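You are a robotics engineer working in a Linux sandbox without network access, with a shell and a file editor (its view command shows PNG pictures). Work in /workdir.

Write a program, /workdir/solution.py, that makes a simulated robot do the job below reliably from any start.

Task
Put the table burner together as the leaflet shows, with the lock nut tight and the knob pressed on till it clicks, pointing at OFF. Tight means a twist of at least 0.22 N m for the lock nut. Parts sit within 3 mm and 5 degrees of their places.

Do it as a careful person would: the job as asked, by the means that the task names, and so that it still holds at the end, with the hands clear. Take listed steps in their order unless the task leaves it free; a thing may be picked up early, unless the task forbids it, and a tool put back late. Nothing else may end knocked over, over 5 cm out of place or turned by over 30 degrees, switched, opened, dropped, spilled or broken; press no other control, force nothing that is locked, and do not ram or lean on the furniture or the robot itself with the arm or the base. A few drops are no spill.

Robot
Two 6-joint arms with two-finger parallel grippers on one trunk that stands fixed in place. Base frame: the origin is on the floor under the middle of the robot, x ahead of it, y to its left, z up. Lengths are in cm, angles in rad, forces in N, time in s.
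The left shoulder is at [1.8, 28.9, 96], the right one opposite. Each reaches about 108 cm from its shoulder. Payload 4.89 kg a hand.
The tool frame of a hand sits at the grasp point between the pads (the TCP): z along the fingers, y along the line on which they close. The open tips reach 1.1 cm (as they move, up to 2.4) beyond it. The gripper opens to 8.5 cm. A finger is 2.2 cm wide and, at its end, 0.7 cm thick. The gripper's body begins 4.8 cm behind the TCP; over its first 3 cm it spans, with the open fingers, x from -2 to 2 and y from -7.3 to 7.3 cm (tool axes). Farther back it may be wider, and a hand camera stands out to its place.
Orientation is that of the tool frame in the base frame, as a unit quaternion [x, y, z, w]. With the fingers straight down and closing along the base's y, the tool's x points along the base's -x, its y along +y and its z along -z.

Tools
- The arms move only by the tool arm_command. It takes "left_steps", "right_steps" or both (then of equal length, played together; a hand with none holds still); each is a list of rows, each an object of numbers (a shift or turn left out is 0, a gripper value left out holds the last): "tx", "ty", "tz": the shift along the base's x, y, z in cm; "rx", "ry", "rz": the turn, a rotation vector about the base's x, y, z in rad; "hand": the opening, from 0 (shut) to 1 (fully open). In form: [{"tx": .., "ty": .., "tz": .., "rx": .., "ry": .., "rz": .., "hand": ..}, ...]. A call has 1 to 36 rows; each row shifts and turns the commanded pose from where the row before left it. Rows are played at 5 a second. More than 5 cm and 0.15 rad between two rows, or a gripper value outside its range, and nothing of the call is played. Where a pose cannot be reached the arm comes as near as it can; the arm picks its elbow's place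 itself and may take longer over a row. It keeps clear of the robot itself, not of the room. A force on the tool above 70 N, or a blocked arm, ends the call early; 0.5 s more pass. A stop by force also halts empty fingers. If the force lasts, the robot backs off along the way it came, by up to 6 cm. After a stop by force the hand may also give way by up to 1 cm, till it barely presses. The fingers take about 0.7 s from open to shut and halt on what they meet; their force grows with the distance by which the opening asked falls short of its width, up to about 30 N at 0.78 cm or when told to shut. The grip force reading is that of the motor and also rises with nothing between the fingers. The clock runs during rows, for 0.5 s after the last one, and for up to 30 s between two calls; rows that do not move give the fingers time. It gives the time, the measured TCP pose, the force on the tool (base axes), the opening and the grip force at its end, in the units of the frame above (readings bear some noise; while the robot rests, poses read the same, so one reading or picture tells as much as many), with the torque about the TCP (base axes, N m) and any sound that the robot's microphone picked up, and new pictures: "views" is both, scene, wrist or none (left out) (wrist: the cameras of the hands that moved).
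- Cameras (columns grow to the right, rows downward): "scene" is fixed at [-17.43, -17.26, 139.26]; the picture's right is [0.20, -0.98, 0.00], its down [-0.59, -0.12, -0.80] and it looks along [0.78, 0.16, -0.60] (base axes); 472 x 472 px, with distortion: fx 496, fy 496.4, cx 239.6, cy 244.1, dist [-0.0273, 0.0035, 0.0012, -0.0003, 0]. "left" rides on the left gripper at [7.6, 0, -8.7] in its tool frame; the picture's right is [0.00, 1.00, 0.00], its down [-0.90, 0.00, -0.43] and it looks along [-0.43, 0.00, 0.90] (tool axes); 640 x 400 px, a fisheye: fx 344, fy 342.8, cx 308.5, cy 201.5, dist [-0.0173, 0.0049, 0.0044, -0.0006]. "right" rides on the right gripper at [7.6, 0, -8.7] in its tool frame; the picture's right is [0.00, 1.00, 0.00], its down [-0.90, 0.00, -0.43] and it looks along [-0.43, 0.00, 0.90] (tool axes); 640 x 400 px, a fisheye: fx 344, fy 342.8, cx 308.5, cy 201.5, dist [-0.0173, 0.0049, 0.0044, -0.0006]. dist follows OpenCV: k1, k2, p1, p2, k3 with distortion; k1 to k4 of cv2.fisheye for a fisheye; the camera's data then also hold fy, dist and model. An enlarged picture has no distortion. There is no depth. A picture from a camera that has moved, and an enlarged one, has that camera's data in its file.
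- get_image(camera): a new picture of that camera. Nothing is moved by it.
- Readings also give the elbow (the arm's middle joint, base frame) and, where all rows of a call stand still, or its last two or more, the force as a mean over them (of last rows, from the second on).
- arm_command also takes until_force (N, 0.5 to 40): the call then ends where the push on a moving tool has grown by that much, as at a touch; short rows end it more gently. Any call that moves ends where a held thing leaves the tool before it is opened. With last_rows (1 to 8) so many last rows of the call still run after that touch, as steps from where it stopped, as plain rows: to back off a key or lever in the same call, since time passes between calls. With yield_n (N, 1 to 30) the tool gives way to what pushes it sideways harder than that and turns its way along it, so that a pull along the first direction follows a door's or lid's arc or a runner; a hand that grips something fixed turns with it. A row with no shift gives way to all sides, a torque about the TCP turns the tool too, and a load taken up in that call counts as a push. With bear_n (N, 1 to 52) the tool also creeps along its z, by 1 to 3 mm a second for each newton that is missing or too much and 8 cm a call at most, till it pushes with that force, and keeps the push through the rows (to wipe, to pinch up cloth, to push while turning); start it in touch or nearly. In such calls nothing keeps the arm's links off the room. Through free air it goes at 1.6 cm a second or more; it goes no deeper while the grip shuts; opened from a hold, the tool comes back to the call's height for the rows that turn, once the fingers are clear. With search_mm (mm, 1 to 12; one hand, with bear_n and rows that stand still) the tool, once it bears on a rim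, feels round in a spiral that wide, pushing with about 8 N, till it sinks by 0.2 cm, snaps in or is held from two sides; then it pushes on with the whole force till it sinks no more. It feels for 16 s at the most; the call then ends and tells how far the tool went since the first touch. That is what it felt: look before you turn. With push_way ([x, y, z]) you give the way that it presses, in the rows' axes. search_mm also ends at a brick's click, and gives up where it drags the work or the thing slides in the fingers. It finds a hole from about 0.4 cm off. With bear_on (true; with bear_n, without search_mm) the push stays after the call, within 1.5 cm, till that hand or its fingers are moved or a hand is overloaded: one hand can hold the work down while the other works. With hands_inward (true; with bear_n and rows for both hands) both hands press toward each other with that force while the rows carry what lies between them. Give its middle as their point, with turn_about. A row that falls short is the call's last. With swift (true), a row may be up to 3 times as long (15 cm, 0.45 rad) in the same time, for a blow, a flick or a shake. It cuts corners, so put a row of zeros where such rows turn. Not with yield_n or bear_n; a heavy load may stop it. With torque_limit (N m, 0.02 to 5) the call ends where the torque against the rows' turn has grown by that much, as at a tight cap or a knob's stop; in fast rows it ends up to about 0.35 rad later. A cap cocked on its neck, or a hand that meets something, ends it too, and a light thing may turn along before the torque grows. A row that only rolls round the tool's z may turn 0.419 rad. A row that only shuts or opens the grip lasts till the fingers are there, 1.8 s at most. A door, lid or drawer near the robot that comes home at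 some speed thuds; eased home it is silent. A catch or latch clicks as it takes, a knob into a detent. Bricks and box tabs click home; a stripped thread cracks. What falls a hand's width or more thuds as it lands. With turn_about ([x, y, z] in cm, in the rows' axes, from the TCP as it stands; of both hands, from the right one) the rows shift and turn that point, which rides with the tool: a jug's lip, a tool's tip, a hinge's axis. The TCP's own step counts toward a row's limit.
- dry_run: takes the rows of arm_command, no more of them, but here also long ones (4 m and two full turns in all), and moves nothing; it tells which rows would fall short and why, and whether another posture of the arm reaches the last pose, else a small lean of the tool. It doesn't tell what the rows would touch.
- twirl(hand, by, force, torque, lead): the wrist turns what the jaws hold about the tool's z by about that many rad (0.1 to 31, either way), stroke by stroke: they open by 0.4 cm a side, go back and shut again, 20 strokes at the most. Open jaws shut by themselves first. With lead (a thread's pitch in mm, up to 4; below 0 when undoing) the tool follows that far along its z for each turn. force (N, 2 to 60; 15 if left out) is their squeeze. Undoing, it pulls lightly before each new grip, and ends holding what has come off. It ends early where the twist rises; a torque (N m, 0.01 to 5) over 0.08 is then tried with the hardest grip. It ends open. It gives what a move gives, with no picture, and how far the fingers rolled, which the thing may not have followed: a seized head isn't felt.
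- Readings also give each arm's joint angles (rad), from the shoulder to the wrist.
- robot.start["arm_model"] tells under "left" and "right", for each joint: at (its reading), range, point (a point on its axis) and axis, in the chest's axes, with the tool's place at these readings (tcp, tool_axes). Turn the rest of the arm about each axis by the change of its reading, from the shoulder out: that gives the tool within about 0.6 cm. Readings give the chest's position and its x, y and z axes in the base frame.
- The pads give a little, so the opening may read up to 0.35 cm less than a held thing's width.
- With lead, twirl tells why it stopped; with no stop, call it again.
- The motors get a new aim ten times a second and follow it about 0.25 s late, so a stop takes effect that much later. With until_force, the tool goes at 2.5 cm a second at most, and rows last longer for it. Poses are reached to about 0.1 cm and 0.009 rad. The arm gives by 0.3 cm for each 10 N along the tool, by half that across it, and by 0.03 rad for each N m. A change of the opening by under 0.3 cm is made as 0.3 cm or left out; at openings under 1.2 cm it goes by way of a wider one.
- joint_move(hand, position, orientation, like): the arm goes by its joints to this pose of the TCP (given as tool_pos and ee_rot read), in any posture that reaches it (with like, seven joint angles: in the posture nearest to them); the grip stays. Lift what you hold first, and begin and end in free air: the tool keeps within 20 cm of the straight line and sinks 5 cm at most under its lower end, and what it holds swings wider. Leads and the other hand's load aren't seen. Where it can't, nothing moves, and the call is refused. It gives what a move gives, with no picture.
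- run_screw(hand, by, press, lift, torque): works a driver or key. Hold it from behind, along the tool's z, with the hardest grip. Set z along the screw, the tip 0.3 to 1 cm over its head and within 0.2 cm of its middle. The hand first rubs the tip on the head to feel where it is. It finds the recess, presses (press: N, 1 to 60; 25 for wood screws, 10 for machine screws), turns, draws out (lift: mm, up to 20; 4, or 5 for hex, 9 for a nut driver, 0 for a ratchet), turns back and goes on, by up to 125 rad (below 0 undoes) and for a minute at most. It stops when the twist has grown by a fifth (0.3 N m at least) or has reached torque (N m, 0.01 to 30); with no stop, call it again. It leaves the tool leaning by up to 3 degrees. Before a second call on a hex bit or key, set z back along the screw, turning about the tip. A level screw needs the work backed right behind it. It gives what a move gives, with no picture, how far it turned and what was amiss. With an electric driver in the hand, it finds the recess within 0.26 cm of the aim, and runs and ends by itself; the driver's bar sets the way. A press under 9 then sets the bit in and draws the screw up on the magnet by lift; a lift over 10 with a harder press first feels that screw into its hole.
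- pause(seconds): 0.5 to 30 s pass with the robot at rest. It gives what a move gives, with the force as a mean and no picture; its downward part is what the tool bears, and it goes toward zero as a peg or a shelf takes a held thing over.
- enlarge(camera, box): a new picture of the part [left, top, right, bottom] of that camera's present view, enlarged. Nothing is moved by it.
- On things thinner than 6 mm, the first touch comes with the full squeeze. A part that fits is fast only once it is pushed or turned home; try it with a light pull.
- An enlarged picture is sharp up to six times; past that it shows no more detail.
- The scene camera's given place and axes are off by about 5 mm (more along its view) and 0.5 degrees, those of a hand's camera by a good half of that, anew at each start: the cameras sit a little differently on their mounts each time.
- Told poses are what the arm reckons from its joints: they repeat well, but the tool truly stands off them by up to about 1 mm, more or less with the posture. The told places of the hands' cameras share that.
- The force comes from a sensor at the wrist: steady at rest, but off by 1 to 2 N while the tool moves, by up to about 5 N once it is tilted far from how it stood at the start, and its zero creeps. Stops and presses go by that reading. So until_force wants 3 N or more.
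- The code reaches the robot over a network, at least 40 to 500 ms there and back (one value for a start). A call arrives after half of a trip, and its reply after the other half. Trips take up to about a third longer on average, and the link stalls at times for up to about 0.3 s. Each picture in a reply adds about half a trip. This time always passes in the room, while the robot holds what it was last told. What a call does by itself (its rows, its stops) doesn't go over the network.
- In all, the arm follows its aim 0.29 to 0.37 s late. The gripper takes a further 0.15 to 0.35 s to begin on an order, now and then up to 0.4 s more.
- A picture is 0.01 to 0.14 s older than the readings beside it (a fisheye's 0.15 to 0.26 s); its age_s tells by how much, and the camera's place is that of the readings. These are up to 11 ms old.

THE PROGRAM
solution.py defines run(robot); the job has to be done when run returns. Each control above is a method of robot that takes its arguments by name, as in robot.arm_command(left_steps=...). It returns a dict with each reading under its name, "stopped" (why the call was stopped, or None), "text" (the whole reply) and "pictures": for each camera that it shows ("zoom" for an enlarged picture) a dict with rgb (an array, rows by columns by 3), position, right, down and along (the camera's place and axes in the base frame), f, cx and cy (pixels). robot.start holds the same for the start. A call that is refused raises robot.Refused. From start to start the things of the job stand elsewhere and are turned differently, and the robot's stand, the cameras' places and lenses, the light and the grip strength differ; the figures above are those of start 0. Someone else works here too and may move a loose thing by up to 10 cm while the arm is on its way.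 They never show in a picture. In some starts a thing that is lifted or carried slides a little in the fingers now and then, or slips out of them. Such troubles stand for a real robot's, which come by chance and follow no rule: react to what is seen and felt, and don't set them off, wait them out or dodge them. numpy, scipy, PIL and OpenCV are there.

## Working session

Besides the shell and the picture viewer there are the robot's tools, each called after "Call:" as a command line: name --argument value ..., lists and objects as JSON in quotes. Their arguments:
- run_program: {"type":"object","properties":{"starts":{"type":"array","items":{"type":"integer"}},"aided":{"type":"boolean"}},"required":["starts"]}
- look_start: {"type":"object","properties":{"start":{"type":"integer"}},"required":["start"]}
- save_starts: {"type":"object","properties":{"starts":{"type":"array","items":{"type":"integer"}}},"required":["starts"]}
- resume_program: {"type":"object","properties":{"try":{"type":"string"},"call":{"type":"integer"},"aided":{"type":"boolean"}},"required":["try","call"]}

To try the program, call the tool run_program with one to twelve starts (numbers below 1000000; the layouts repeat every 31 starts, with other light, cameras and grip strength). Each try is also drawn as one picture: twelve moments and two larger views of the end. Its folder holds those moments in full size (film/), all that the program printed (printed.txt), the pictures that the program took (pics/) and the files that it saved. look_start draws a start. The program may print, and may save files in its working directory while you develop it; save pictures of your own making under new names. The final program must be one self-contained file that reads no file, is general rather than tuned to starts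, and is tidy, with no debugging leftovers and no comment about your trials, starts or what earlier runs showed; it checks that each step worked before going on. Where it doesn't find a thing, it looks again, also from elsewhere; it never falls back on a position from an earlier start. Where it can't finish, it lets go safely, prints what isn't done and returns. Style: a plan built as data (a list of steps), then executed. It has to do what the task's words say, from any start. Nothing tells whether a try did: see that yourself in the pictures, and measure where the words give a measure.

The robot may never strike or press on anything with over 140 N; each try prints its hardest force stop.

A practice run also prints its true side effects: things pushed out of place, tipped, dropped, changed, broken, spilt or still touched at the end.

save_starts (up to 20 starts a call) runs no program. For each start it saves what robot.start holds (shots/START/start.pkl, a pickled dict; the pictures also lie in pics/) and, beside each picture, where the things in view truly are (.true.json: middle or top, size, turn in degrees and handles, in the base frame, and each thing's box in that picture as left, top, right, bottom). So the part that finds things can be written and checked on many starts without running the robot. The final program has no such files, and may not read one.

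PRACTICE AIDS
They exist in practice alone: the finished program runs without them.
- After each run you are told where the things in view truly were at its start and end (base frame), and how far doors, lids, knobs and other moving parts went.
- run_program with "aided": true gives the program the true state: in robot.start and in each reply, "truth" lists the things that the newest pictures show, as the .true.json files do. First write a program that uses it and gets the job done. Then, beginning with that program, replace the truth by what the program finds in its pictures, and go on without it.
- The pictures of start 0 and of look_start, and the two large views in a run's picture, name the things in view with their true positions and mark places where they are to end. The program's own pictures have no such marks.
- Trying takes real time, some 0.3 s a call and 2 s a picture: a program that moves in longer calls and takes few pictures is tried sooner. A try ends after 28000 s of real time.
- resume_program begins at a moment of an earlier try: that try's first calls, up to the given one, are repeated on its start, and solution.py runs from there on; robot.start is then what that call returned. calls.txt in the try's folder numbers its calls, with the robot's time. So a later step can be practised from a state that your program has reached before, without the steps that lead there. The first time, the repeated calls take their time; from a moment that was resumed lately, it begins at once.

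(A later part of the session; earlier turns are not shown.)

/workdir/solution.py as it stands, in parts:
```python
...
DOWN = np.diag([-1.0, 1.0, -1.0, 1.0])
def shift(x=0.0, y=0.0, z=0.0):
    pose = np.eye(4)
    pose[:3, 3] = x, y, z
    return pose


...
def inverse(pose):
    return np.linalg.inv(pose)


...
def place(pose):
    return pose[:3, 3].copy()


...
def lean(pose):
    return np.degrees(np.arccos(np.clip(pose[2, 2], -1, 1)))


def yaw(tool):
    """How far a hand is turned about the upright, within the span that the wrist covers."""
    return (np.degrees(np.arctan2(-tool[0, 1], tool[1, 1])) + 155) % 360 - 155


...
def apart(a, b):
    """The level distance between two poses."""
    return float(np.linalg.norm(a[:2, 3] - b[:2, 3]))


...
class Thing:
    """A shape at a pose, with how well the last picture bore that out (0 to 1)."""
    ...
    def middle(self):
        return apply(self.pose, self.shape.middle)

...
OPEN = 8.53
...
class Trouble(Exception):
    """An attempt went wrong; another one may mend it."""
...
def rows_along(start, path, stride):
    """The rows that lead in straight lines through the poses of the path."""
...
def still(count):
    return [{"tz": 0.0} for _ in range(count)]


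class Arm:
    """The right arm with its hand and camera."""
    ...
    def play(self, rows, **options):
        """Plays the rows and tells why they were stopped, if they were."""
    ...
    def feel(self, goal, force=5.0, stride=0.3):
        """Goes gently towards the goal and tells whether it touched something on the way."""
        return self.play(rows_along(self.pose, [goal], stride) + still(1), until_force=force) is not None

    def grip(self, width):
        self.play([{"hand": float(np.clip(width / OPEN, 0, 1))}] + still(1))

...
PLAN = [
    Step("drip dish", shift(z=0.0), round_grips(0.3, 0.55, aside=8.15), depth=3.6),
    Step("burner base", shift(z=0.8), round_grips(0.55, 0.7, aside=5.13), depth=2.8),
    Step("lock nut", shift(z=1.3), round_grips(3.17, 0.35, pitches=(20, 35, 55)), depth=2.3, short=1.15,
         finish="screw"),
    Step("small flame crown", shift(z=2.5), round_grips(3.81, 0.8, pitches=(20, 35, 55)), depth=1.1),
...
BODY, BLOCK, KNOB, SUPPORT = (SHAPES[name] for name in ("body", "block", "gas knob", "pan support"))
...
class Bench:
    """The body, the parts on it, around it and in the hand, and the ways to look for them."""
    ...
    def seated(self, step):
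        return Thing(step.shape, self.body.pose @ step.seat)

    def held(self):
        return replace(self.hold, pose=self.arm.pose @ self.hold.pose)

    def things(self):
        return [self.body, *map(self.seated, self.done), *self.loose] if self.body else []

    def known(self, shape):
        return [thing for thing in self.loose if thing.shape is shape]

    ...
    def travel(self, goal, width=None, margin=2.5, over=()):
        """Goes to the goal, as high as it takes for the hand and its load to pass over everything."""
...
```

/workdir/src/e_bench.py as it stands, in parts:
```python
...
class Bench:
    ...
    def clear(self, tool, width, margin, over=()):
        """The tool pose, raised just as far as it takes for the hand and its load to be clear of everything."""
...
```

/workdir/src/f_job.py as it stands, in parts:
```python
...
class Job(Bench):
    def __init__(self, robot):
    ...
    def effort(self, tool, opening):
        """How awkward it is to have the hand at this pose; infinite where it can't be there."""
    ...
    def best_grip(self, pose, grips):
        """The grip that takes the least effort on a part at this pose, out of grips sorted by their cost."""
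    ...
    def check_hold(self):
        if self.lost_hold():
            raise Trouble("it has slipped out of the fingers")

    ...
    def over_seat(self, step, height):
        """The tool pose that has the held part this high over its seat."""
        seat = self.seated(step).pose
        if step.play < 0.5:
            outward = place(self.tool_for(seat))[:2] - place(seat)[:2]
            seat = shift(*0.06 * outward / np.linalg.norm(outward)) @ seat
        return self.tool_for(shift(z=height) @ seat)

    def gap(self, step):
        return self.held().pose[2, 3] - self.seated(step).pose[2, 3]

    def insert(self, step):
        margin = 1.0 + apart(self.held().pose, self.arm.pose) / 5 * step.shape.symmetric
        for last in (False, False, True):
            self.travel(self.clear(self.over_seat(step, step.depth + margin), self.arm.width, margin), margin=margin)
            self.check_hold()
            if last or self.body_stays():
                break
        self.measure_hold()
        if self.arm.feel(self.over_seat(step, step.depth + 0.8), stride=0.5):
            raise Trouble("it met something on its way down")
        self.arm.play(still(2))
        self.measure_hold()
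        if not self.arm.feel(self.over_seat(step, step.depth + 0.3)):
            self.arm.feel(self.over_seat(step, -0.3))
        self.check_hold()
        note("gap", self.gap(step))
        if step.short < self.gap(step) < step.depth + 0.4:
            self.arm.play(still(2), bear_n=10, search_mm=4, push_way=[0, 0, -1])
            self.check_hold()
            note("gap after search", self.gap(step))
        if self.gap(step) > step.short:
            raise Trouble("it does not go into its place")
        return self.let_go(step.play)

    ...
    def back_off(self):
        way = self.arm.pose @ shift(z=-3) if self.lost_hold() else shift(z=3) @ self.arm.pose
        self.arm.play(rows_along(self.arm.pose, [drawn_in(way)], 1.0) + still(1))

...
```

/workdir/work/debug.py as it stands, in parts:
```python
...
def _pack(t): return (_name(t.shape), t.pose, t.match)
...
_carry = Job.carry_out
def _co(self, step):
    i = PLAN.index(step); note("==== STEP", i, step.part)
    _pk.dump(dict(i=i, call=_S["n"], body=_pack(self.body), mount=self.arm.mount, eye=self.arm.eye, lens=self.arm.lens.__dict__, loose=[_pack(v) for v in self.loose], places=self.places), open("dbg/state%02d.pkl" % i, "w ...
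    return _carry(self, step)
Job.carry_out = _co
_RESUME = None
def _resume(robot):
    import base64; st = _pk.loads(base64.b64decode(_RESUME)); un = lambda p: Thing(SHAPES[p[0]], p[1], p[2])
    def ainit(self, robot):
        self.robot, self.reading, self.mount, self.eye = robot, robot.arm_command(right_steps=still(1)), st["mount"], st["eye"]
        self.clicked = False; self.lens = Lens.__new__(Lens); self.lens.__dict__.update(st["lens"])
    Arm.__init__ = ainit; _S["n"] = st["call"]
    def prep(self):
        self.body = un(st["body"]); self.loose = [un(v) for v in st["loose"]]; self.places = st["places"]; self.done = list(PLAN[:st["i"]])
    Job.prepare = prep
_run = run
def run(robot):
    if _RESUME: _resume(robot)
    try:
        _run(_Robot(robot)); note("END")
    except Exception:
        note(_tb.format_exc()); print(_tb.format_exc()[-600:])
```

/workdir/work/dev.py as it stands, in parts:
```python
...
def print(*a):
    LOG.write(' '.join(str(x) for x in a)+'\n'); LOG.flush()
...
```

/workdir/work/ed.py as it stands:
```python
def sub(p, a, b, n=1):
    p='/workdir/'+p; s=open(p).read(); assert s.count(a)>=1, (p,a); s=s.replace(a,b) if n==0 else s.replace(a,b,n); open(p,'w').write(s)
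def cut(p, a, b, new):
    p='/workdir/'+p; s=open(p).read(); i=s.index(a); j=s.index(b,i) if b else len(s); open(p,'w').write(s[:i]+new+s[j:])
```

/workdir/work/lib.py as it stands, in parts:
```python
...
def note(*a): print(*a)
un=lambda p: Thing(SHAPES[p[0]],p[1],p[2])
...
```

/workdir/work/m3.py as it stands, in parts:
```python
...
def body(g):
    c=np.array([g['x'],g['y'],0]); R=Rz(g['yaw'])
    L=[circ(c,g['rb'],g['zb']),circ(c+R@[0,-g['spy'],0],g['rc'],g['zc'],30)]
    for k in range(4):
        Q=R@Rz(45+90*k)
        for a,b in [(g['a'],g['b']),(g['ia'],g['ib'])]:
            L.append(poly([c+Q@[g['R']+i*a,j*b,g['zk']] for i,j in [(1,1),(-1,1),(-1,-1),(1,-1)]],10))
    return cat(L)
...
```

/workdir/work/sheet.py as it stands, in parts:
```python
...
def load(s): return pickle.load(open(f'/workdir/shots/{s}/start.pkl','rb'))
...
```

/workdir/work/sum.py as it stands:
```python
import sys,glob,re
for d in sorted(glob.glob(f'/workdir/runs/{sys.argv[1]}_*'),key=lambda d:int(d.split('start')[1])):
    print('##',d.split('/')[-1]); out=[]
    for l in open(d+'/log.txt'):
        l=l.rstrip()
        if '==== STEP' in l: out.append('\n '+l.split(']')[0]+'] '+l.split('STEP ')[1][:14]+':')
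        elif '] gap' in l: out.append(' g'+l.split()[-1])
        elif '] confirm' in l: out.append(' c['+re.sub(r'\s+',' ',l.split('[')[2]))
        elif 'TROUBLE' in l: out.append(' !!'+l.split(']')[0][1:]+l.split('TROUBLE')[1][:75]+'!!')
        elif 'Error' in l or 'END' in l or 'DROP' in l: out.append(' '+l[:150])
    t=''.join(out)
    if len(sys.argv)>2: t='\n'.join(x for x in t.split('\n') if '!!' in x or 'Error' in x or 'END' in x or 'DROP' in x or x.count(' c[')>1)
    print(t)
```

```bash
cd /workdir/work && python3 - <<'E'
from ed import *
p='src/f_job.py'
sub(p,'''        if self.arm.feel(self.over_seat(step, step.depth + 0.8), stride=0.5):
            raise''','''        if self.arm.feel(self.over_seat(step, step.depth + 0.8), stride=0.5):
            self.check_hold()
            raise''')
p='work/debug.py'
sub(p,'''_RESUME = None
''','''_RESUME = None
_DROP = None
_insert, _move = Job.insert, Arm.move
def _ins(self, step):
    i = PLAN.index(step); rnd = _S.setdefault("rnd", np.random.default_rng(int(abs(self.body.pose[0, 3]) * 1e4)))
    if _DROP and i in _DROP["steps"] and _S.setdefault("drops", []).count(i) < _DROP.get("times", 1):
        _S["drops"].append(i)
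        if rnd.random() < _DROP["p"]: _S["drop"] = rnd.uniform(*_DROP.get("span", (0.1, 1.0)))
    return _insert(self, step)
def _mv(self, *path, stride=4.5, width=None):
    if "drop" not in _S: return _move(self, *path, stride=stride, width=width)
    rows = rows_along(self.pose, path, stride) + still(4); share = _S.pop("drop")
    run = np.cumsum([np.hypot(r.get("tx", 0), r.get("ty", 0)) for r in rows]); k = int(np.searchsorted(run, share * run[-1]))
    rows = rows[:k + 3]; rows[max(0, k - 1)]["hand"] = float((self.width + 0.6) / OPEN)
    self.play(rows); self.grip(0.0); note("DROP at share", share, place(self.pose), "w", self.width)
    raise Trouble("dropped for a test")
Job.insert, Arm.move = _ins, _mv
_lfc = Bench.look_for_changes
def _lf(self, step, point):
    _pk.dump(dict(n=_S["n"], earlier=self.earlier.n, part=step.part, things=[_pack(t) for t in self.things()], table=self.table), open("dbg/lost%03d.pkl" % _S["n"], "wb"))
    return _lfc(self, step, point)
Bench.look_for_changes = _lf
_loc = Job.locate
def _lc(self, step):
    t = _loc(self, step); tr = [x for x in (_S.get("last_truth") or []) if x["name"] == step.part]
    tr = min(tr, key=lambda x: np.linalg.norm(x["centre"] - t.middle())) if tr else None
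    if _S.get("drops") and _S["drops"][-1] == PLAN.index(step): note("FOUND", t.middle(), "lean %.0f" % lean(t.pose), t.match, ("TRUE", tr["centre"], tr["tilt"]) if tr else "")
    return t
Job.locate = _lc
''')
sub(p,'''    return _carry(self, step)
''','''    try:
        return _carry(self, step)
    except Failure as f:
        note("FAILED", f, [(k, v["centre"], v["tilt"]) for k, v in _S["truth"].items() if k.startswith(step.part)][-3:])
        if not (_DROP and i >= 7): raise
        self.back_off(); self.hold = None; self.done.append(step)
''')
sub('work/sum.py',"""elif 'Error' in l or 'END' in l or 'DROP' in l:""","""elif 'Error' in l or 'END' in l or 'DROP' in l or 'FOUND' in l or 'FAILED' in l or '] set down' in l:""")
sub('work/sum.py',"""out.append(' '+l[:150])""","""out.append('\\n      '+re.sub(r'\\s+',' ',l)[:170])""")
sub('work/sum.py',"""or 'DROP' in x or""","""or 'DROP' in x or 'FOUND' in x or 'FAILED' in x or 'set down' in x or""")
E
cd /workdir; cat > work/build.sh <<'E'
#!/bin/sh
# build.sh [final | state.pkl | -] [drop config]
cd /workdir; cat src/[a-z]_*.py > solution.py
if [ "$1" != final ]; then cat work/debug.py >> solution.py; fi
case "$1" in *.pkl) python3 -c "
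import base64,pickle,sys
b=open('$1','rb').read(); print('resume at call',pickle.loads(b)['call'])
open('solution.py','a').write('_RESUME = %r\n'%base64.b64encode(b))";; esac
if [ -n "$2" ]; then echo "_DROP = $2" >> solution.py; fi
python3 -c "import ast;ast.parse(open('/workdir/solution.py').read())" && wc -l solution.py
E
cd work; python3 - <<'E'
from lib import *
# offline: paths, and the sideways grip at each socket
st=pickle.load(open('/workdir/runs/016_start12/dbg/state08.pkl','rb'))
class A:
    pose=None; width=1.2
    def move(s,*path,stride=4.5,width=None):
        rows=rows_along(s.pose,path,stride); print(len(rows),'rows',[tuple(place(p).round(1).tolist()) for p in path]); s.pose=path[-1]
j=Job.__new__(Job); Bench.__init__(j,A()); j.shunned=[]; j.body=un(st['body']); j.loose=[un(v) for v in st['loose']]; j.done=list(PLAN[:8]); j.places=st['places']
for i in range(8,12):
    step=PLAN[i]; j.done=list(PLAN[:i]); j.hold=None
    th=j.known(SUPPORT)[0]; j.loose=[o for o in j.loose if o is not th]
    t0=time.time(); g,e=j.best_grip(th.pose,step.grips); print(e,g.cost,time.time()-t0)
    j.arm.pose=shift(z=3)@th.pose@g.tool; j.hold=Thing(SUPPORT,inverse(g.tool)); j.grip=g
    t0=time.time(); j.travel(j.clear(j.over_seat(step,step.depth+1),1.2,1.0),margin=1.0); print(time.time()-t0)
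    for g in step.grips:
        if g.fits and g.width==2.0:
            T=j.seated(step).pose@g.tool; print('  side grip at seat',round(lean(T@DOWN)),round(yaw(T)),j.effort(T,g.width+1.0))
st=pickle.load(open('/workdir/runs/016_start12/dbg/state00.pkl','rb')); j.loose=[un(v) for v in st['loose']]
for i in range(8):
    step=PLAN[i]; j.done=list(PLAN[:i]); j.hold=None
    th=j.known(step.shape)[0]; j.loose=[o for o in j.loose if o is not th]
    t0=time.time(); g,e=j.best_grip(th.pose,step.grips); print(step.part,e,g.cost,time.time()-t0)
    j.arm.width=g.width;j.arm.pose=shift(z=3)@th.pose@g.tool; j.hold=Thing(step.shape,inverse(g.tool)); j.grip=g
    m=1.0 + apart(j.held().pose, j.arm.pose) / 5
    t0=time.time(); j.travel(j.clear(j.over_seat(step,step.depth+m),g.width,m),margin=m); print('gap',j.gap(step),time.time()-t0)
E
```

```text
2.672356538415716 0.0 0.018361806869506836
20 rows [(87.8, 5.3, 85.1), (85.4, 5.1, 85.4), (83.1, 4.8, 85.5), (80.8, 4.6, 85.9), (78.4, 4.4, 86.2), (76.1, 4.2, 86.6), (73.7, 3.9, 88.3), (71.4, 3.7, 88.7), (69.1, 3.5, 90.1), (66.7, 3.3, 90.4), (64.4, 3.0, 90.8), (62.1, 2.8, 90.8), (59.7, 2.6, 90.8), (57.4, 2.4, 90.8), (55.1, 2.1, 90.8), (52.7, 1.9, 90.8), (50.4, 1.7, 90.8), (50.4, 1.7, 90.5)]
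0.07454538345336914
  side grip at seat 35 -139 8.872567664902588
  side grip at seat 35 41 7.024228307508104
1.8441889310429223 0.0 0.017090320587158203
22 rows [(87.9, 0.8, 84.8), (85.7, 0.0, 85.1), (83.4, -0.8, 85.5), (81.2, -1.6, 85.8), (78.9, -2.4, 86.1), (76.6, -3.2, 86.5), (74.4, -4.0, 86.8), (72.1, -4.9, 88.3), (69.9, -5.7, 89.5), (67.6, -6.5, 89.8), (65.3, -7.3, 93.1), (63.1, -8.1, 93.5), (60.8, -8.9, 93.8), (58.6, -9.7, 94.0), (56.3, -10.5, 94.1), (54.1, -11.3, 94.1), (51.8, -12.2, 94.1), (49.5, -13.0, 90.8), (49.5, -13.0, 90.5)]
0.08864378929138184
  side grip at seat 35 -49 7.03333843595907
  side grip at seat 35 131 8.682239405671133
1.4082093771594137 0.0 0.0163421630859375
21 rows [(88.0, -3.5, 84.8), (86.8, -3.2, 85.1), (85.6, -3.0, 85.4), (84.4, -2.8, 85.7), (83.2, -2.6, 86.0), (82.0, -2.4, 86.3), (80.8, -2.1, 86.6), (79.6, -1.9, 86.9), (78.3, -1.7, 87.2), (77.1, -1.5, 87.5), (75.9, -1.3, 87.8), (74.7, -1.0, 88.1), (73.5, -0.8, 88.4), (72.3, -0.6, 88.7), (71.1, -0.4, 89.0), (69.9, -0.2, 89.3), (68.7, 0.1, 89.9), (67.4, 0.3, 90.2), (66.2, 0.5, 90.5), (65.0, 0.7, 90.5), (65.0, 0.7, 90.5)]
0.05053067207336426
  side grip at seat 35 131 8.414941795848534
  side grip at seat 35 -49 7.30011427715949
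1.2756416998556834 0.0 0.0174405574798584
20 rows [(88.3, -8.0, 85.1), (87.0, -8.3, 85.4), (85.6, -8.6, 85.4), (84.3, -9.0, 85.7), (82.9, -9.3, 86.0), (81.6, -9.6, 86.3), (80.2, -9.9, 86.7), (78.9, -10.3, 87.0), (77.6, -10.6, 87.3), (76.2, -10.9, 87.6), (74.9, -11.2, 87.9), (73.5, -11.6, 88.2), (72.2, -11.9, 88.6), (70.8, -12.2, 88.9), (69.5, -12.6, 89.2), (68.2, -12.9, 90.1), (66.8, -13.2, 90.5), (65.5, -13.5, 90.8), (64.1, -13.9, 90.8), (64.1, -13.9, 90.5)]
0.04953265190124512
  side grip at seat 35 41 7.260505552865977
  side grip at seat 35 -139 8.636812188166667
drip dish 0.0590434782651962 0.0 0.07421994209289551
16 rows [(31.3, -6.7, 79.9), (33.7, -7.4, 84.8), (36.1, -8.1, 86.6), (38.4, -8.8, 87.4), (40.8, -9.5, 88.3), (43.1, -10.1, 88.3), (45.5, -10.8, 88.4), (47.8, -11.5, 88.6), (50.2, -12.2, 89.5), (52.6, -12.9, 90.1), (54.9, -13.6, 90.0), (57.3, -14.3, 90.0), (57.3, -14.3, 89.2)]
gap 6.230000000000004 0.09322905540466309
burner base 0.42382204186048866 0.0 0.04897022247314453
16 rows [(29.5, -10.4, 80.0), (31.8, -9.6, 80.7), (34.1, -8.8, 81.5), (36.4, -8.0, 84.7), (38.8, -7.2, 86.5), (41.1, -6.5, 87.2), (43.4, -5.7, 88.0), (45.7, -4.9, 88.0), (48.0, -4.1, 88.0), (50.3, -3.3, 88.3), (52.7, -2.6, 89.0), (55.0, -1.8, 89.8), (57.3, -1.0, 89.8), (57.3, -1.0, 88.7)]
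gap 4.825999999999993 0.07995724678039551
lock nut 0.5920465757157237 0.0 0.03717780113220215
11 rows [(39.0, -12.0, 79.6), (41.3, -11.3, 83.0), (43.6, -10.6, 83.9), (45.9, -9.8, 84.9), (48.2, -9.1, 85.8), (50.4, -8.3, 86.7), (52.7, -7.6, 87.7), (55.0, -6.9, 87.7), (57.3, -6.1, 88.3), (57.3, -6.1, 87.3)]
gap 3.299999999999997 0.05025935173034668
small flame crown 1.405388834707205 0.0 0.03843975067138672
13 rows [(73.6, -20.2, 80.0), (71.8, -18.6, 83.5), (70.0, -17.0, 85.0), (68.1, -15.5, 85.9), (66.3, -13.9, 86.7), (64.5, -12.4, 86.9), (62.7, -10.8, 87.1), (60.9, -9.2, 88.0), (59.1, -7.7, 88.0), (57.3, -6.1, 88.7), (57.3, -6.1, 87.7)]
gap 2.0999999999999943 0.06564521789550781
small enamel disc 1.4082626156653024 0.0 0.038635969161987305
16 rows [(86.3, -20.2, 79.8), (84.0, -19.1, 80.5), (81.8, -18.0, 81.1), (79.6, -17.0, 81.8), (77.3, -15.9, 82.4), (75.1, -14.8, 83.1), (72.9, -13.7, 83.7), (70.7, -12.6, 84.4), (68.4, -11.5, 85.1), (66.2, -10.5, 85.7), (64.0, -9.4, 86.4), (61.7, -8.3, 88.0), (59.5, -7.2, 88.6), (57.3, -6.1, 89.3), (57.3, -6.1, 88.3)]
gap 1.6200000000000045 0.03743410110473633
large flame crown 0.6914691834646657 0.0 0.07459068298339844
15 rows [(77.4, 0.8, 84.7), (75.3, -0.4, 86.5), (73.3, -1.5, 87.5), (71.3, -2.6, 88.4), (69.3, -3.8, 88.5), (67.3, -4.9, 88.5), (65.3, -6.1, 90.0), (63.3, -7.2, 91.0), (61.3, -8.4, 92.0), (59.3, -9.5, 92.0), (57.3, -10.7, 92.1), (57.3, -10.7, 90.1)]
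gap 4.533736407756805 0.09279489517211914
enamel ring 0.03649959694970208 0.0 0.07508063316345215
13 rows [(78.0, -5.8, 83.6), (75.7, -5.3, 84.7), (73.4, -4.9, 85.8), (71.1, -4.4, 87.4), (68.8, -4.0, 88.5), (66.5, -3.6, 89.6), (64.2, -3.1, 90.3), (61.9, -2.7, 91.2), (59.6, -2.2, 91.6), (57.3, -1.8, 91.8), (57.3, -1.8, 90.2)]
gap 3.4080615997314396 0.08032464981079102
gas knob 1.5997989340888656 0.0 0.005516529083251953
10 rows [(40.7, -21.7, 83.7), (42.9, -21.3, 84.5), (45.2, -20.9, 85.3), (47.5, -20.5, 85.3), (49.7, -20.1, 85.3), (52.0, -19.7, 85.3), (54.2, -19.3, 85.9), (56.5, -18.9, 86.7), (56.5, -18.9, 85.6)]
gap 2.200000000000003 0.04233050346374512
```

```bash
cd /workdir && ls && wc -l src/*.py work/debug.py && cat work/build.sh
```

```text
pics
runs
shots
solution.py
src
src_v1
src_v2
src_v3
start0
work
  339 src/a_geometry.py
  374 src/b_vision.py
  143 src/c_arm.py
  117 src/d_plan.py
  225 src/e_bench.py
  358 src/f_job.py
  116 work/debug.py
 1672 total
#!/bin/sh
# build.sh [final | state.pkl | -] [drop config]
cd /workdir; cat src/[a-z]_*.py > solution.py
if [ "$1" != final ]; then cat work/debug.py >> solution.py; fi
case "$1" in *.pkl) python3 -c "
import base64,pickle,sys
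b=open('$1','rb').read(); print('resume at call',pickle.loads(b)['call'])
open('solution.py','a').write('_RESUME = %r\n'%base64.b64encode(b))";; esac
if [ -n "$2" ]; then echo "_DROP = $2" >> solution.py; fi
python3 -c "import ast;ast.parse(open('/workdir/solution.py').read())" && wc -l solution.py
```

```bash
cd /workdir && cat src/a_geometry.py src/c_arm.py
```

```text
"""Puts the table burner together with the right hand, guided by that hand's camera.

Lengths are in cm, angles in degrees unless named otherwise, poses are 4 x 4 matrices.
"""
from dataclasses import dataclass, replace
from functools import partial
from itertools import islice, product

import cv2
import numpy as np
from scipy.ndimage import maximum_filter, minimum_filter
from scipy.optimize import least_squares
from scipy.spatial.transform import Rotation

# ---------------------------------------------------------------------------------------------
# Poses
# ---------------------------------------------------------------------------------------------

DOWN = np.diag([-1.0, 1.0, -1.0, 1.0])


def shift(x=0.0, y=0.0, z=0.0):
    pose = np.eye(4)
    pose[:3, 3] = x, y, z
    return pose


def turn(axis, degrees):
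    pose = np.eye(4)
    pose[:3, :3] = Rotation.from_euler(axis, degrees, degrees=True).as_matrix()
    return pose


def twist(values):
    """The pose(s) of a shift followed by a rotation vector in degrees."""
    values = np.asarray(values, float)
    pose = np.tile(np.eye(4), values.shape[:-1] + (1, 1))
    pose[..., :3, :3] = Rotation.from_rotvec(np.radians(values[..., 3:])).as_matrix()
    pose[..., :3, 3] = values[..., :3]
    return pose


def untwist(pose):
    return np.r_[pose[:3, 3], np.degrees(Rotation.from_matrix(pose[:3, :3]).as_rotvec())]


def inverse(pose):
    return np.linalg.inv(pose)


def varied(pose, frame, values):
    """The pose(s) after a twist that is given in the axes of the frame."""
    return frame @ twist(values) @ (inverse(frame) @ pose)


def apply(pose, points):
    return np.asarray(points, float) @ np.swapaxes(pose[..., :3, :3], -1, -2) + (
        pose[:3, 3] if pose.ndim == 2 else pose[:, None, :3, 3])


def place(pose):
    return pose[:3, 3].copy()


def moved_to(pose, point):
    return shift(*(np.asarray(point) - place(pose))) @ pose


def heading(pose):
    return np.degrees(np.arctan2(pose[1, 0], pose[0, 0]))


def lean(pose):
    return np.degrees(np.arccos(np.clip(pose[2, 2], -1, 1)))


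def yaw(tool):
    """How far a hand is turned about the upright, within the span that the wrist covers."""
    return (np.degrees(np.arctan2(-tool[0, 1], tool[1, 1])) + 155) % 360 - 155


def between(start, goal, share):
    """A tool pose on the way between two, turning only within the wrist's span."""
    first, last = (turn("z", -yaw(pose)) @ moved_to(pose, (0, 0, 0)) for pose in (start, goal))
    tilted = first @ twist(untwist(inverse(first) @ last) * share)
    turned = turn("z", yaw(start) + share * (yaw(goal) - yaw(start))) @ tilted
    return moved_to(turned, place(start) + share * (place(goal) - place(start)))


def raised(pose, height):
    return shift(z=max(0.0, height - pose[2, 3])) @ pose


def wrap(degrees):
    return (degrees + 180.0) % 360.0 - 180.0


def apart(a, b):
    """The level distance between two poses."""
    return float(np.linalg.norm(a[:2, 3] - b[:2, 3]))


# ---------------------------------------------------------------------------------------------
# Shapes: the edges that show in a picture and the solid that hides them
# ---------------------------------------------------------------------------------------------

def circle(radius, z, count=None, centre=(0.0, 0.0)):
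    """Edge samples of a level circle, each a point and a tangent."""
    angle = np.linspace(0, 2 * np.pi, count or int(36 + 9 * radius), endpoint=False)
    cos, sin, zero = np.cos(angle), np.sin(angle), np.zeros_like(angle)
    return np.c_[centre[0] + radius * cos, centre[1] + radius * sin, zero + z, -sin, cos, zero]


def line(start, end, gap=0.2):
    start, end = np.array(start, float), np.array(end, float)
    length = np.linalg.norm(end - start)
    count = max(2, round(length / gap))
    margin = min(0.3, 0.15 / length)
    points = start + np.linspace(margin, 1 - margin, count)[:, None] * (end - start)
    return np.c_[points, np.tile((end - start) / length, (count, 1))]


def loop(corners, gap=0.2):
    return np.vstack([line(a, b, gap) for a, b in zip(corners, corners[1:] + corners[:1])])


def rectangle(x, y, z):
    return [(x, y, z), (-x, y, z), (-x, -y, z), (x, -y, z)]


def carried(pose, edges):
    return np.c_[apply(pose, edges[:, :3]), edges[:, 3:] @ pose[:3, :3].T]


class Section:
    """A polygon in a plane that tells how far points lie outside it, up to 4 cm."""
    GRID, BORDER = 0.02, 200

    def __init__(self, corners):
        corners = np.array(corners, float)
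        self.low = corners.min(0) - self.GRID * self.BORDER
        cells = np.round((corners - self.low) / self.GRID).astype(np.int32)
        mask = np.zeros(cells.max(0)[::-1] + self.BORDER, np.uint8)
        cv2.fillPoly(mask, [cells], 1)
        outside, inside = (cv2.distanceTransform(part, cv2.DIST_L2, 5) for part in (1 - mask, mask))
        self.field = (outside - inside) * self.GRID

    def distance(self, a, b):
        column = np.clip(np.round((a - self.low[0]) / self.GRID), 0, self.field.shape[1] - 1)
        row = np.clip(np.round((b - self.low[1]) / self.GRID), 0, self.field.shape[0] - 1)
        return self.field[row.astype(int), column.astype(int)]


def box_distance(points, middle, half):
    return (np.abs(points - middle) - half).max(-1)


def resting(shape, pose):
    """The shape's pose when it is turned like this and stands on the origin."""
    pose = moved_to(pose, (0, 0, 0)) @ shift(*-shape.middle)
    return shift(z=-apply(pose, shape.skin)[:, 2].min()) @ pose


class Round:
    """A turned part, by its profile of (radius, height) corners; its origin is under its middle.

    Like every part it has `edges` to fit, `core` points at which its colour shows, `skin` points on its surface,
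    an `axis` that is upright when it lies flat, and the `lies` in which it can be put down, each with its drawback.
    """
    symmetric = True
    axis = 2

    def __init__(self, profile, rims, colour, core):
        self.section = Section([(r if r else -0.5, z) for r, z in profile])
        self.radius, self.height = np.max(profile, axis=0)
        self.edges = np.vstack([circle(*profile[index]) for index in rims])
        self.colour = colour
        self.core = np.vstack([circle(r, z, 9)[:, :3] for r, z in core])
        self.middle = np.array([0.0, 0.0, self.height / 2])
        outline = np.vstack([profile, loop([(r, z, 0) for r, z in profile], 1.0)[::2, :2]])
        self.skin = np.vstack([circle(r, z, int(8 + 5 * r))[:, :3] for r, z in outline])
        rolls = (0, 90, -90) if self.radius < 2.5 else (0,)
        self.lies = [(resting(self, turn("y", roll)), 20 * (roll != 0)) for roll in rolls]

    def distance(self, points):
        return self.section.distance(np.hypot(points[..., 0], points[..., 1]), points[..., 2])


class Support:
    """An L-shaped pan support; its origin is under its leg and its arm points along x."""
    symmetric = False
    axis = 1
    colour = "black"
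    HALF = 0.6
    OUTLINE = [(-1.0, 0.0), (-1.0, 6.9), (-0.85, 7.25), (-0.5, 7.4), (5.7, 7.4), (5.8, 7.3), (5.8, 6.5),
               (5.7, 6.42), (1.35, 5.75), (1.0, 5.35), (1.0, 0.0)]

    def __init__(self):
        self.section = Section(self.OUTLINE)
        faces = [[(x, y, z) for x, z in self.OUTLINE] for y in (-self.HALF, self.HALF)]
        across = [line((x, -self.HALF, z), (x, self.HALF, z), 0.05)
                  for x, z in [(-1.0, 0.0), (1.0, 0.0), (5.77, 7.37)]]
        self.edges = np.vstack([loop(face, 0.25) for face in faces] + across)
        self.core = np.array([(x, 0.0, 6.9) for x in np.linspace(0, 5.2, 7)]
                             + [(0.0, 0.0, z) for z in np.linspace(2.0, 6.0, 6)])
        self.middle = np.array([1.6, 0.0, 4.9])
        self.skin = np.vstack(faces + [loop(face, 0.7)[:, :3] for face in faces])
        self.radius, self.height = 5.6, 7.4
        self.lies = [(resting(self, turn("x", roll)), 60 * (roll == 0)) for roll in (90, -90, 0)]

    def distance(self, points):
        return np.maximum(np.abs(points[..., 1]) - self.HALF, self.section.distance(points[..., 0], points[..., 2]))


class Block:
    """The drying block; its origin is on the table under the middle of its row of slots."""
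    symmetric = False
    colour = "wood"
    SLOTS = [shift(-0.1, y, 0.5) @ turn("y", 3.0) for y in (6.6, 2.2, -2.2, -6.6)]

    def __init__(self):
        boxes = [loop(rectangle(3.0, 8.8, z), 0.4) for z in (0.0, 2.4)]
        self.edges = carried(shift(1.1), np.vstack(boxes))
        self.core = np.array([(x, y, 2.4) for x in (-1.4, 1.0, 3.4) for y in (-8.2, -4.4, 0.0, 4.4, 8.2)])
        self.middle = np.array([1.1, 0.0, 1.2])
        self.radius, self.height = 10.5, 2.4

    def distance(self, points):
        return box_distance(points, self.middle, (3.0, 8.8, 1.2))


class Body:
    """The burner body; its origin is on its top plate under the stem, and OFF lies along y."""
    symmetric = False
    colour = "black"
    HEIGHT = 6.0
    SPINDLE = shift(0.0, -12.82, 0.0)
    SOCKET_TOP = 1.8
    SOCKETS = [turn("z", angle) @ shift(10.5) @ turn("z", 180) for angle in (135, -135, 45, -45)]
    BOSS = [(-0.5, -0.5), (2.97, -0.5), (2.97, 0.63), (2.8, 0.8), (0.9, 0.8), (0.9, 2.2), (0.7, 2.4),
            (0.7, 3.45), (0.55, 3.6), (-0.5, 3.6)]
    BOXES = [((0, -2.5, -3.0), (11.5, 13.5, 3.0)), ((0, -12.82, 0.68), (0.3, 0.3, 0.69)), ((0, 12, -3), (7, 1.5, 0.8))]

    def __init__(self):
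        self.section = Section(self.BOSS)
        outer, inner = (1.452, 1.052), (1.035, 0.635)
        socket = np.vstack([loop(rectangle(*outer, self.SOCKET_TOP)), loop(rectangle(*inner, self.SOCKET_TOP), 0.3),
                            loop(rectangle(*outer, 0.0), 0.3)]
                           + [line((x, y, 0.0), (x, y, z), 0.4) for x, y, z in rectangle(*outer, self.SOCKET_TOP)])
        self.edges = np.vstack([carried(pose, socket) for pose in self.SOCKETS]
                               + [circle(2.8, 0.8), circle(0.55, 3.6, 20),
                                  circle(0.9, 0.13, 30, self.SPINDLE[:2, 3])])
        self.core = np.vstack([apply(pose, rectangle(1.2, 0.8, self.SOCKET_TOP)) for pose in self.SOCKETS])
        self.middle = np.zeros(3)
        self.radius, self.height = 12.0, 3.6

    def distance(self, points):
        x, y, z = np.abs(points[..., 0]), np.abs(points[..., 1]), points[..., 2]
        along, across = np.abs((x + y) * 0.5 ** 0.5 - 10.5), np.abs(x - y) * 0.5 ** 0.5
        sockets = np.maximum(np.abs(np.maximum(along - 1.245, across - 0.845)) - 0.21, np.abs(z - 0.9) - 0.9)
        return np.min([sockets, self.section.distance(np.hypot(x, y), z)]
                      + [box_distance(points, *box) for box in self.BOXES], axis=0)


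def fingertip(width):
    """How far the fingertips reach beyond the TCP at this opening."""
    return 2.42 - 5.715 * (1 - np.sqrt(1 - ((width / 2 - 0.62) / 5.715) ** 2))


class Gripper:
    """The hand at one opening, in the tool's frame."""

    def __init__(self, width):
        self.half, self.tip = width / 2, fingertip(width)
        finger = [(x, self.half + y, self.tip - back) for x in np.linspace(-1.1, 1.1, 5)
                  for y, back in [(0, 0), (0.7, 0), (0, 1.0), (1.35, 0.7), (1.35, 2.0), (1.4, 3.7)]]
        link = [(x, min(self.half + y, 7.3), self.tip - back) for x in (-2, 0, 2)
                for y, back in [(2.4, 4.2), (4.5, 7), (6, 9)]]
        palm = [(x, y, -7.0) for x in (-3.7, 3.7) for y in (0, 2, 4)]
        camera = [(x, y, -7.0) for x in (6.0, 8.0, 10.0) for y in (0, 2.5)]
        half = np.array(finger + link + palm + camera)
        self.skin = np.vstack([half, half * (1, -1, 1)])

    def hides(self, points):
        x, y, back = np.abs(points[..., 0]), np.abs(points[..., 1]) - self.half, self.tip - points[..., 2]
        finger = (x < 1.2) & (y > -0.05) & (y < 1.5) & (back > -0.1)
        inner = np.maximum(-0.1 - 0.8 * np.maximum(back - 4.8, 0), 0.5 - self.half)
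        link = (x < 2.1) & (back > 3.7) & (y > inner) & (y < np.minimum(2.4 + 0.8 * (back - 3.7), 6.5))
        return finger | link | ((x < 3.7) & (y + self.half < 4.4) & (points[..., 2] < -7.0))


SHAPES = {
    "body": Body(),
    "block": Block(),
    "pan support": Support(),
    "drip dish": Round([(3.07, 0), (3.07, 0.25), (7.7, 0.6), (8.0, 0.8), (8.0, 1.4), (8.31, 1.4), (8.31, 0.6),
                        (7.9, 0.25), (4.0, 0)], [1, 4, 5], "blue", [(4.5, 0.35), (6.5, 0.5)]),
    "burner base": Round([(0.94, 0), (0.94, 0.5), (4.91, 0.5), (4.91, 1.9), (5.0, 2.0), (5.41, 2.0), (5.41, 0.3),
                          (5.1, 0)], [1, 2, 4, 5, 6], "grey", [(2.0, 0.3), (4.2, 0.3)]),
    "lock nut": Round([(0.95, 0), (0.95, 1.2), (1.53, 1.2), (1.59, 1.1), (1.59, 0.1), (1.53, 0)],
                      [0, 1, 2, 4], "orange", [(1.25, 0.95), (1.3, 0.4)]),
    "small flame crown": Round([(0.75, 0.1), (0.75, 1.2), (1.3, 1.2), (1.3, 1.9), (1.4, 2.0), (1.9, 2.0), (1.9, 0.4),
                                (1.6, 0), (0.85, 0)], [0, 1, 3, 4, 5, 6], "brass", [(1.6, 1.6), (1.3, 0.6)]),
    "small enamel disc": Round([(0, 0), (0, 1.5), (1.9, 1.5), (2.1, 1.3), (2.1, 0.62), (1.22, 0.62), (1.22, 0)],
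                               [2, 3, 4], "black", [(0.8, 0.5), (1.7, 1.05)]),
    "large flame crown": Round([(3.6, 0), (3.6, 2.0), (3.7, 2.1), (5.6, 2.1), (5.6, 0.7), (4.8, 0.7), (4.8, 0)],
                               [0, 2, 3, 4], "brass", [(4.2, 0.7), (5.1, 1.6)]),
    "enamel ring": Round([(3.0, 0), (3.0, 1.3), (3.2, 1.5), (5.5, 1.5), (5.7, 1.3), (5.7, 0.6), (3.48, 0.6),
                          (3.48, 0)], [0, 1, 2, 3, 4, 5], "black", [(3.5, 1.0), (5.2, 1.05)]),
    "gas knob": Round([(0, 0), (0, 2.3), (1.3, 2.3), (1.5, 2.1), (1.6, 0.6), (1.8, 0.4), (1.8, 0)],
                      [2, 3, 5, 6], "black", [(1.1, 1.8), (1.35, 0.5)]),
}
BODY, BLOCK, KNOB, SUPPORT = (SHAPES[name] for name in ("body", "block", "gas knob", "pan support"))


@dataclass(eq=False)
class Thing:
    """A shape at a pose, with how well the last picture bore that out (0 to 1)."""
    shape: object
    pose: np.ndarray
    match: float = 0.0

    def middle(self):
        return apply(self.pose, self.shape.middle)

    def skin(self):
        return apply(self.pose, self.shape.skin)

    def distance(self, points):
        return self.shape.distance(apply(inverse(self.pose), points))

    def laid_flat(self, table):
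        """The thing as it would lie flat on the table, after the least turn."""
        axis = self.pose[:3, self.shape.axis]
        level = np.eye(4)
        level[:3, :3] = Rotation.align_vectors([(0, 0, np.copysign(1, axis[2]))], [axis])[0].as_matrix()
        return replace(self, pose=shift(*self.middle()[:2], table) @ resting(self.shape, level @ self.pose))


# ---------------------------------------------------------------------------------------------
# Moving
# ---------------------------------------------------------------------------------------------

OPEN = 8.53
SHOULDER = np.array([6.0, -42.0, 96.0])
STRETCH = 80.3
PARKED = (35.0, 50.0, 125.0)


class Trouble(Exception):
    """An attempt went wrong; another one may mend it."""


class Failure(Exception):
    """The job can't be finished."""


def tool_pose(reading, side):
    pose = shift(*reading[side + "_tool_pos"])
    pose[:3, :3] = Rotation.from_quat(reading[side + "_ee_rot"]).as_matrix()
    return pose


def wrist(tool):
    """The middles of the right arm's three wrist housings for this tool pose, from the hand inwards."""
    outer = place(tool) - 24.2 * tool[:3, 2]
    x, y = (outer - SHOULDER)[:2]
    pan = np.arctan2(y, x) - np.arcsin(min(1.0, 13.3 / np.hypot(x, y)))
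    axis = np.array([-np.sin(pan), np.cos(pan), 0.0])
    link = np.cross(axis, tool[:3, 2])
    inner = outer + 10.0 * link / np.linalg.norm(link)
    return np.array([outer, inner, inner - 13.3 * axis])


def in_reach(tool):
    return 22.0 < np.linalg.norm(wrist(tool)[2] - SHOULDER) < STRETCH


def drawn_in(tool):
    """The tool pose, brought as much nearer to the robot as the arm's length requires."""
    while np.linalg.norm(wrist(tool)[2] - SHOULDER) > STRETCH:
        tool = shift(*0.005 * (SHOULDER - place(tool))[:2]) @ tool
    return tool


def outline(tool, width):
    """Points on the hand and on the undersides of the wrist."""
    underside = np.vstack([circle(r, z, 6)[:, :3] for r, z in [(2.5, -5.8), (5.5, -3.0)]])
    return np.vstack([apply(tool, Gripper(width).skin)] + [middle + underside for middle in wrist(tool)])


def rows_along(start, path, stride):
    """The rows that lead in straight lines through the poses of the path."""
    rows = []
    for goal in path:
        way = np.r_[place(goal) - place(start), Rotation.from_matrix(goal[:3, :3] @ start[:3, :3].T).as_rotvec()]
        count = int(np.ceil(max(np.linalg.norm(way[:3]) / stride, np.linalg.norm(way[3:]) / 0.14, 1)))
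        rows += [dict(zip(("tx", "ty", "tz", "rx", "ry", "rz"), map(float, way / count))) for _ in range(count)]
        start = goal
    return rows


def still(count):
    return [{"tz": 0.0} for _ in range(count)]


class Arm:
    """The right arm with its hand and camera."""

    def __init__(self, robot):
        self.robot, self.reading = robot, robot.start
        picture = robot.start["pictures"]["right"]
        self.lens = Lens(picture)
        self.eye = inverse(self.pose) @ camera_pose(picture)
        self.mount = np.eye(4)
        self.clicked = False

    @property
    def pose(self):
        return tool_pose(self.reading, "right")

    @property
    def width(self):
        return self.reading["right_width"]

    def play(self, rows, **options):
        """Plays the rows and tells why they were stopped, if they were."""
        for first in range(0, len(rows), 36):
            self.reading = self.robot.arm_command(right_steps=rows[first:first + 36], **options)
            self.clicked |= any(sound in self.reading["text"].partition("heard:")[2] for sound in ("snap", "click"))
            if self.reading["stopped"]:
                return self.reading["stopped"]
        return None

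    def move(self, *path, stride=4.5, width=None):
        """Goes through free air and comes to rest."""
        rows = rows_along(self.pose, path, stride) + still(2)
        if width is not None:
            rows[0]["hand"] = float(np.clip(width / OPEN, 0, 1))
        stopped = self.play(rows)
        if stopped:
            raise Trouble(f"a move was {stopped}")

    def feel(self, goal, force=5.0, stride=0.3):
        """Goes gently towards the goal and tells whether it touched something on the way."""
        return self.play(rows_along(self.pose, [goal], stride) + still(1), until_force=force) is not None

    def grip(self, width):
        self.play([{"hand": float(np.clip(width / OPEN, 0, 1))}] + still(1))

    def twirl(self, **options):
        self.reading = self.robot.twirl(hand="right", **options)
        return self.reading["text"]

    def look(self, points=None):
        """A view of all that the camera sees, or one enlarged around these points."""
        box = None
        if points is not None:
            pixels = self.lens.project(apply(inverse(self.pose @ self.eye @ self.mount), points))
            low, high = np.maximum(pixels.min(0) - 12, 0), np.minimum(pixels.max(0) + 12, self.lens.size)
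            if min(high - low) > 20 and max(high - low) < 340:
                box = [int(value) for value in (*low, *high)]
        if box:
            picture = self.robot.enlarge(camera="right", box=box)["pictures"]["zoom"]
        else:
            picture = self.robot.get_image(camera="right")["pictures"]["right"]
        return View(picture, self.mount, Thing(Gripper(self.width), self.pose))

    def aimed_at(self, point, distance, angle=0.0, pitch=0.0):
        """The tool pose that has the point in the middle of the picture, or as near that as can be."""
        pose = turn("z", angle) @ turn("y", -pitch) @ DOWN
        return drawn_in(shift(*(point - apply(pose @ self.eye, (0, 0, distance)))) @ pose)

    def park_other(self):
        """Takes the left hand up and out of the way."""
        start = tool_pose(self.reading, "left")
        rows = rows_along(start, [raised(start, PARKED[2] - 5), moved_to(start, PARKED)], 4.5)
        self.reading = self.robot.arm_command(left_steps=rows[:36])
        if self.reading["stopped"]:
            raise Trouble(f"the left arm was {self.reading['stopped']}")
```

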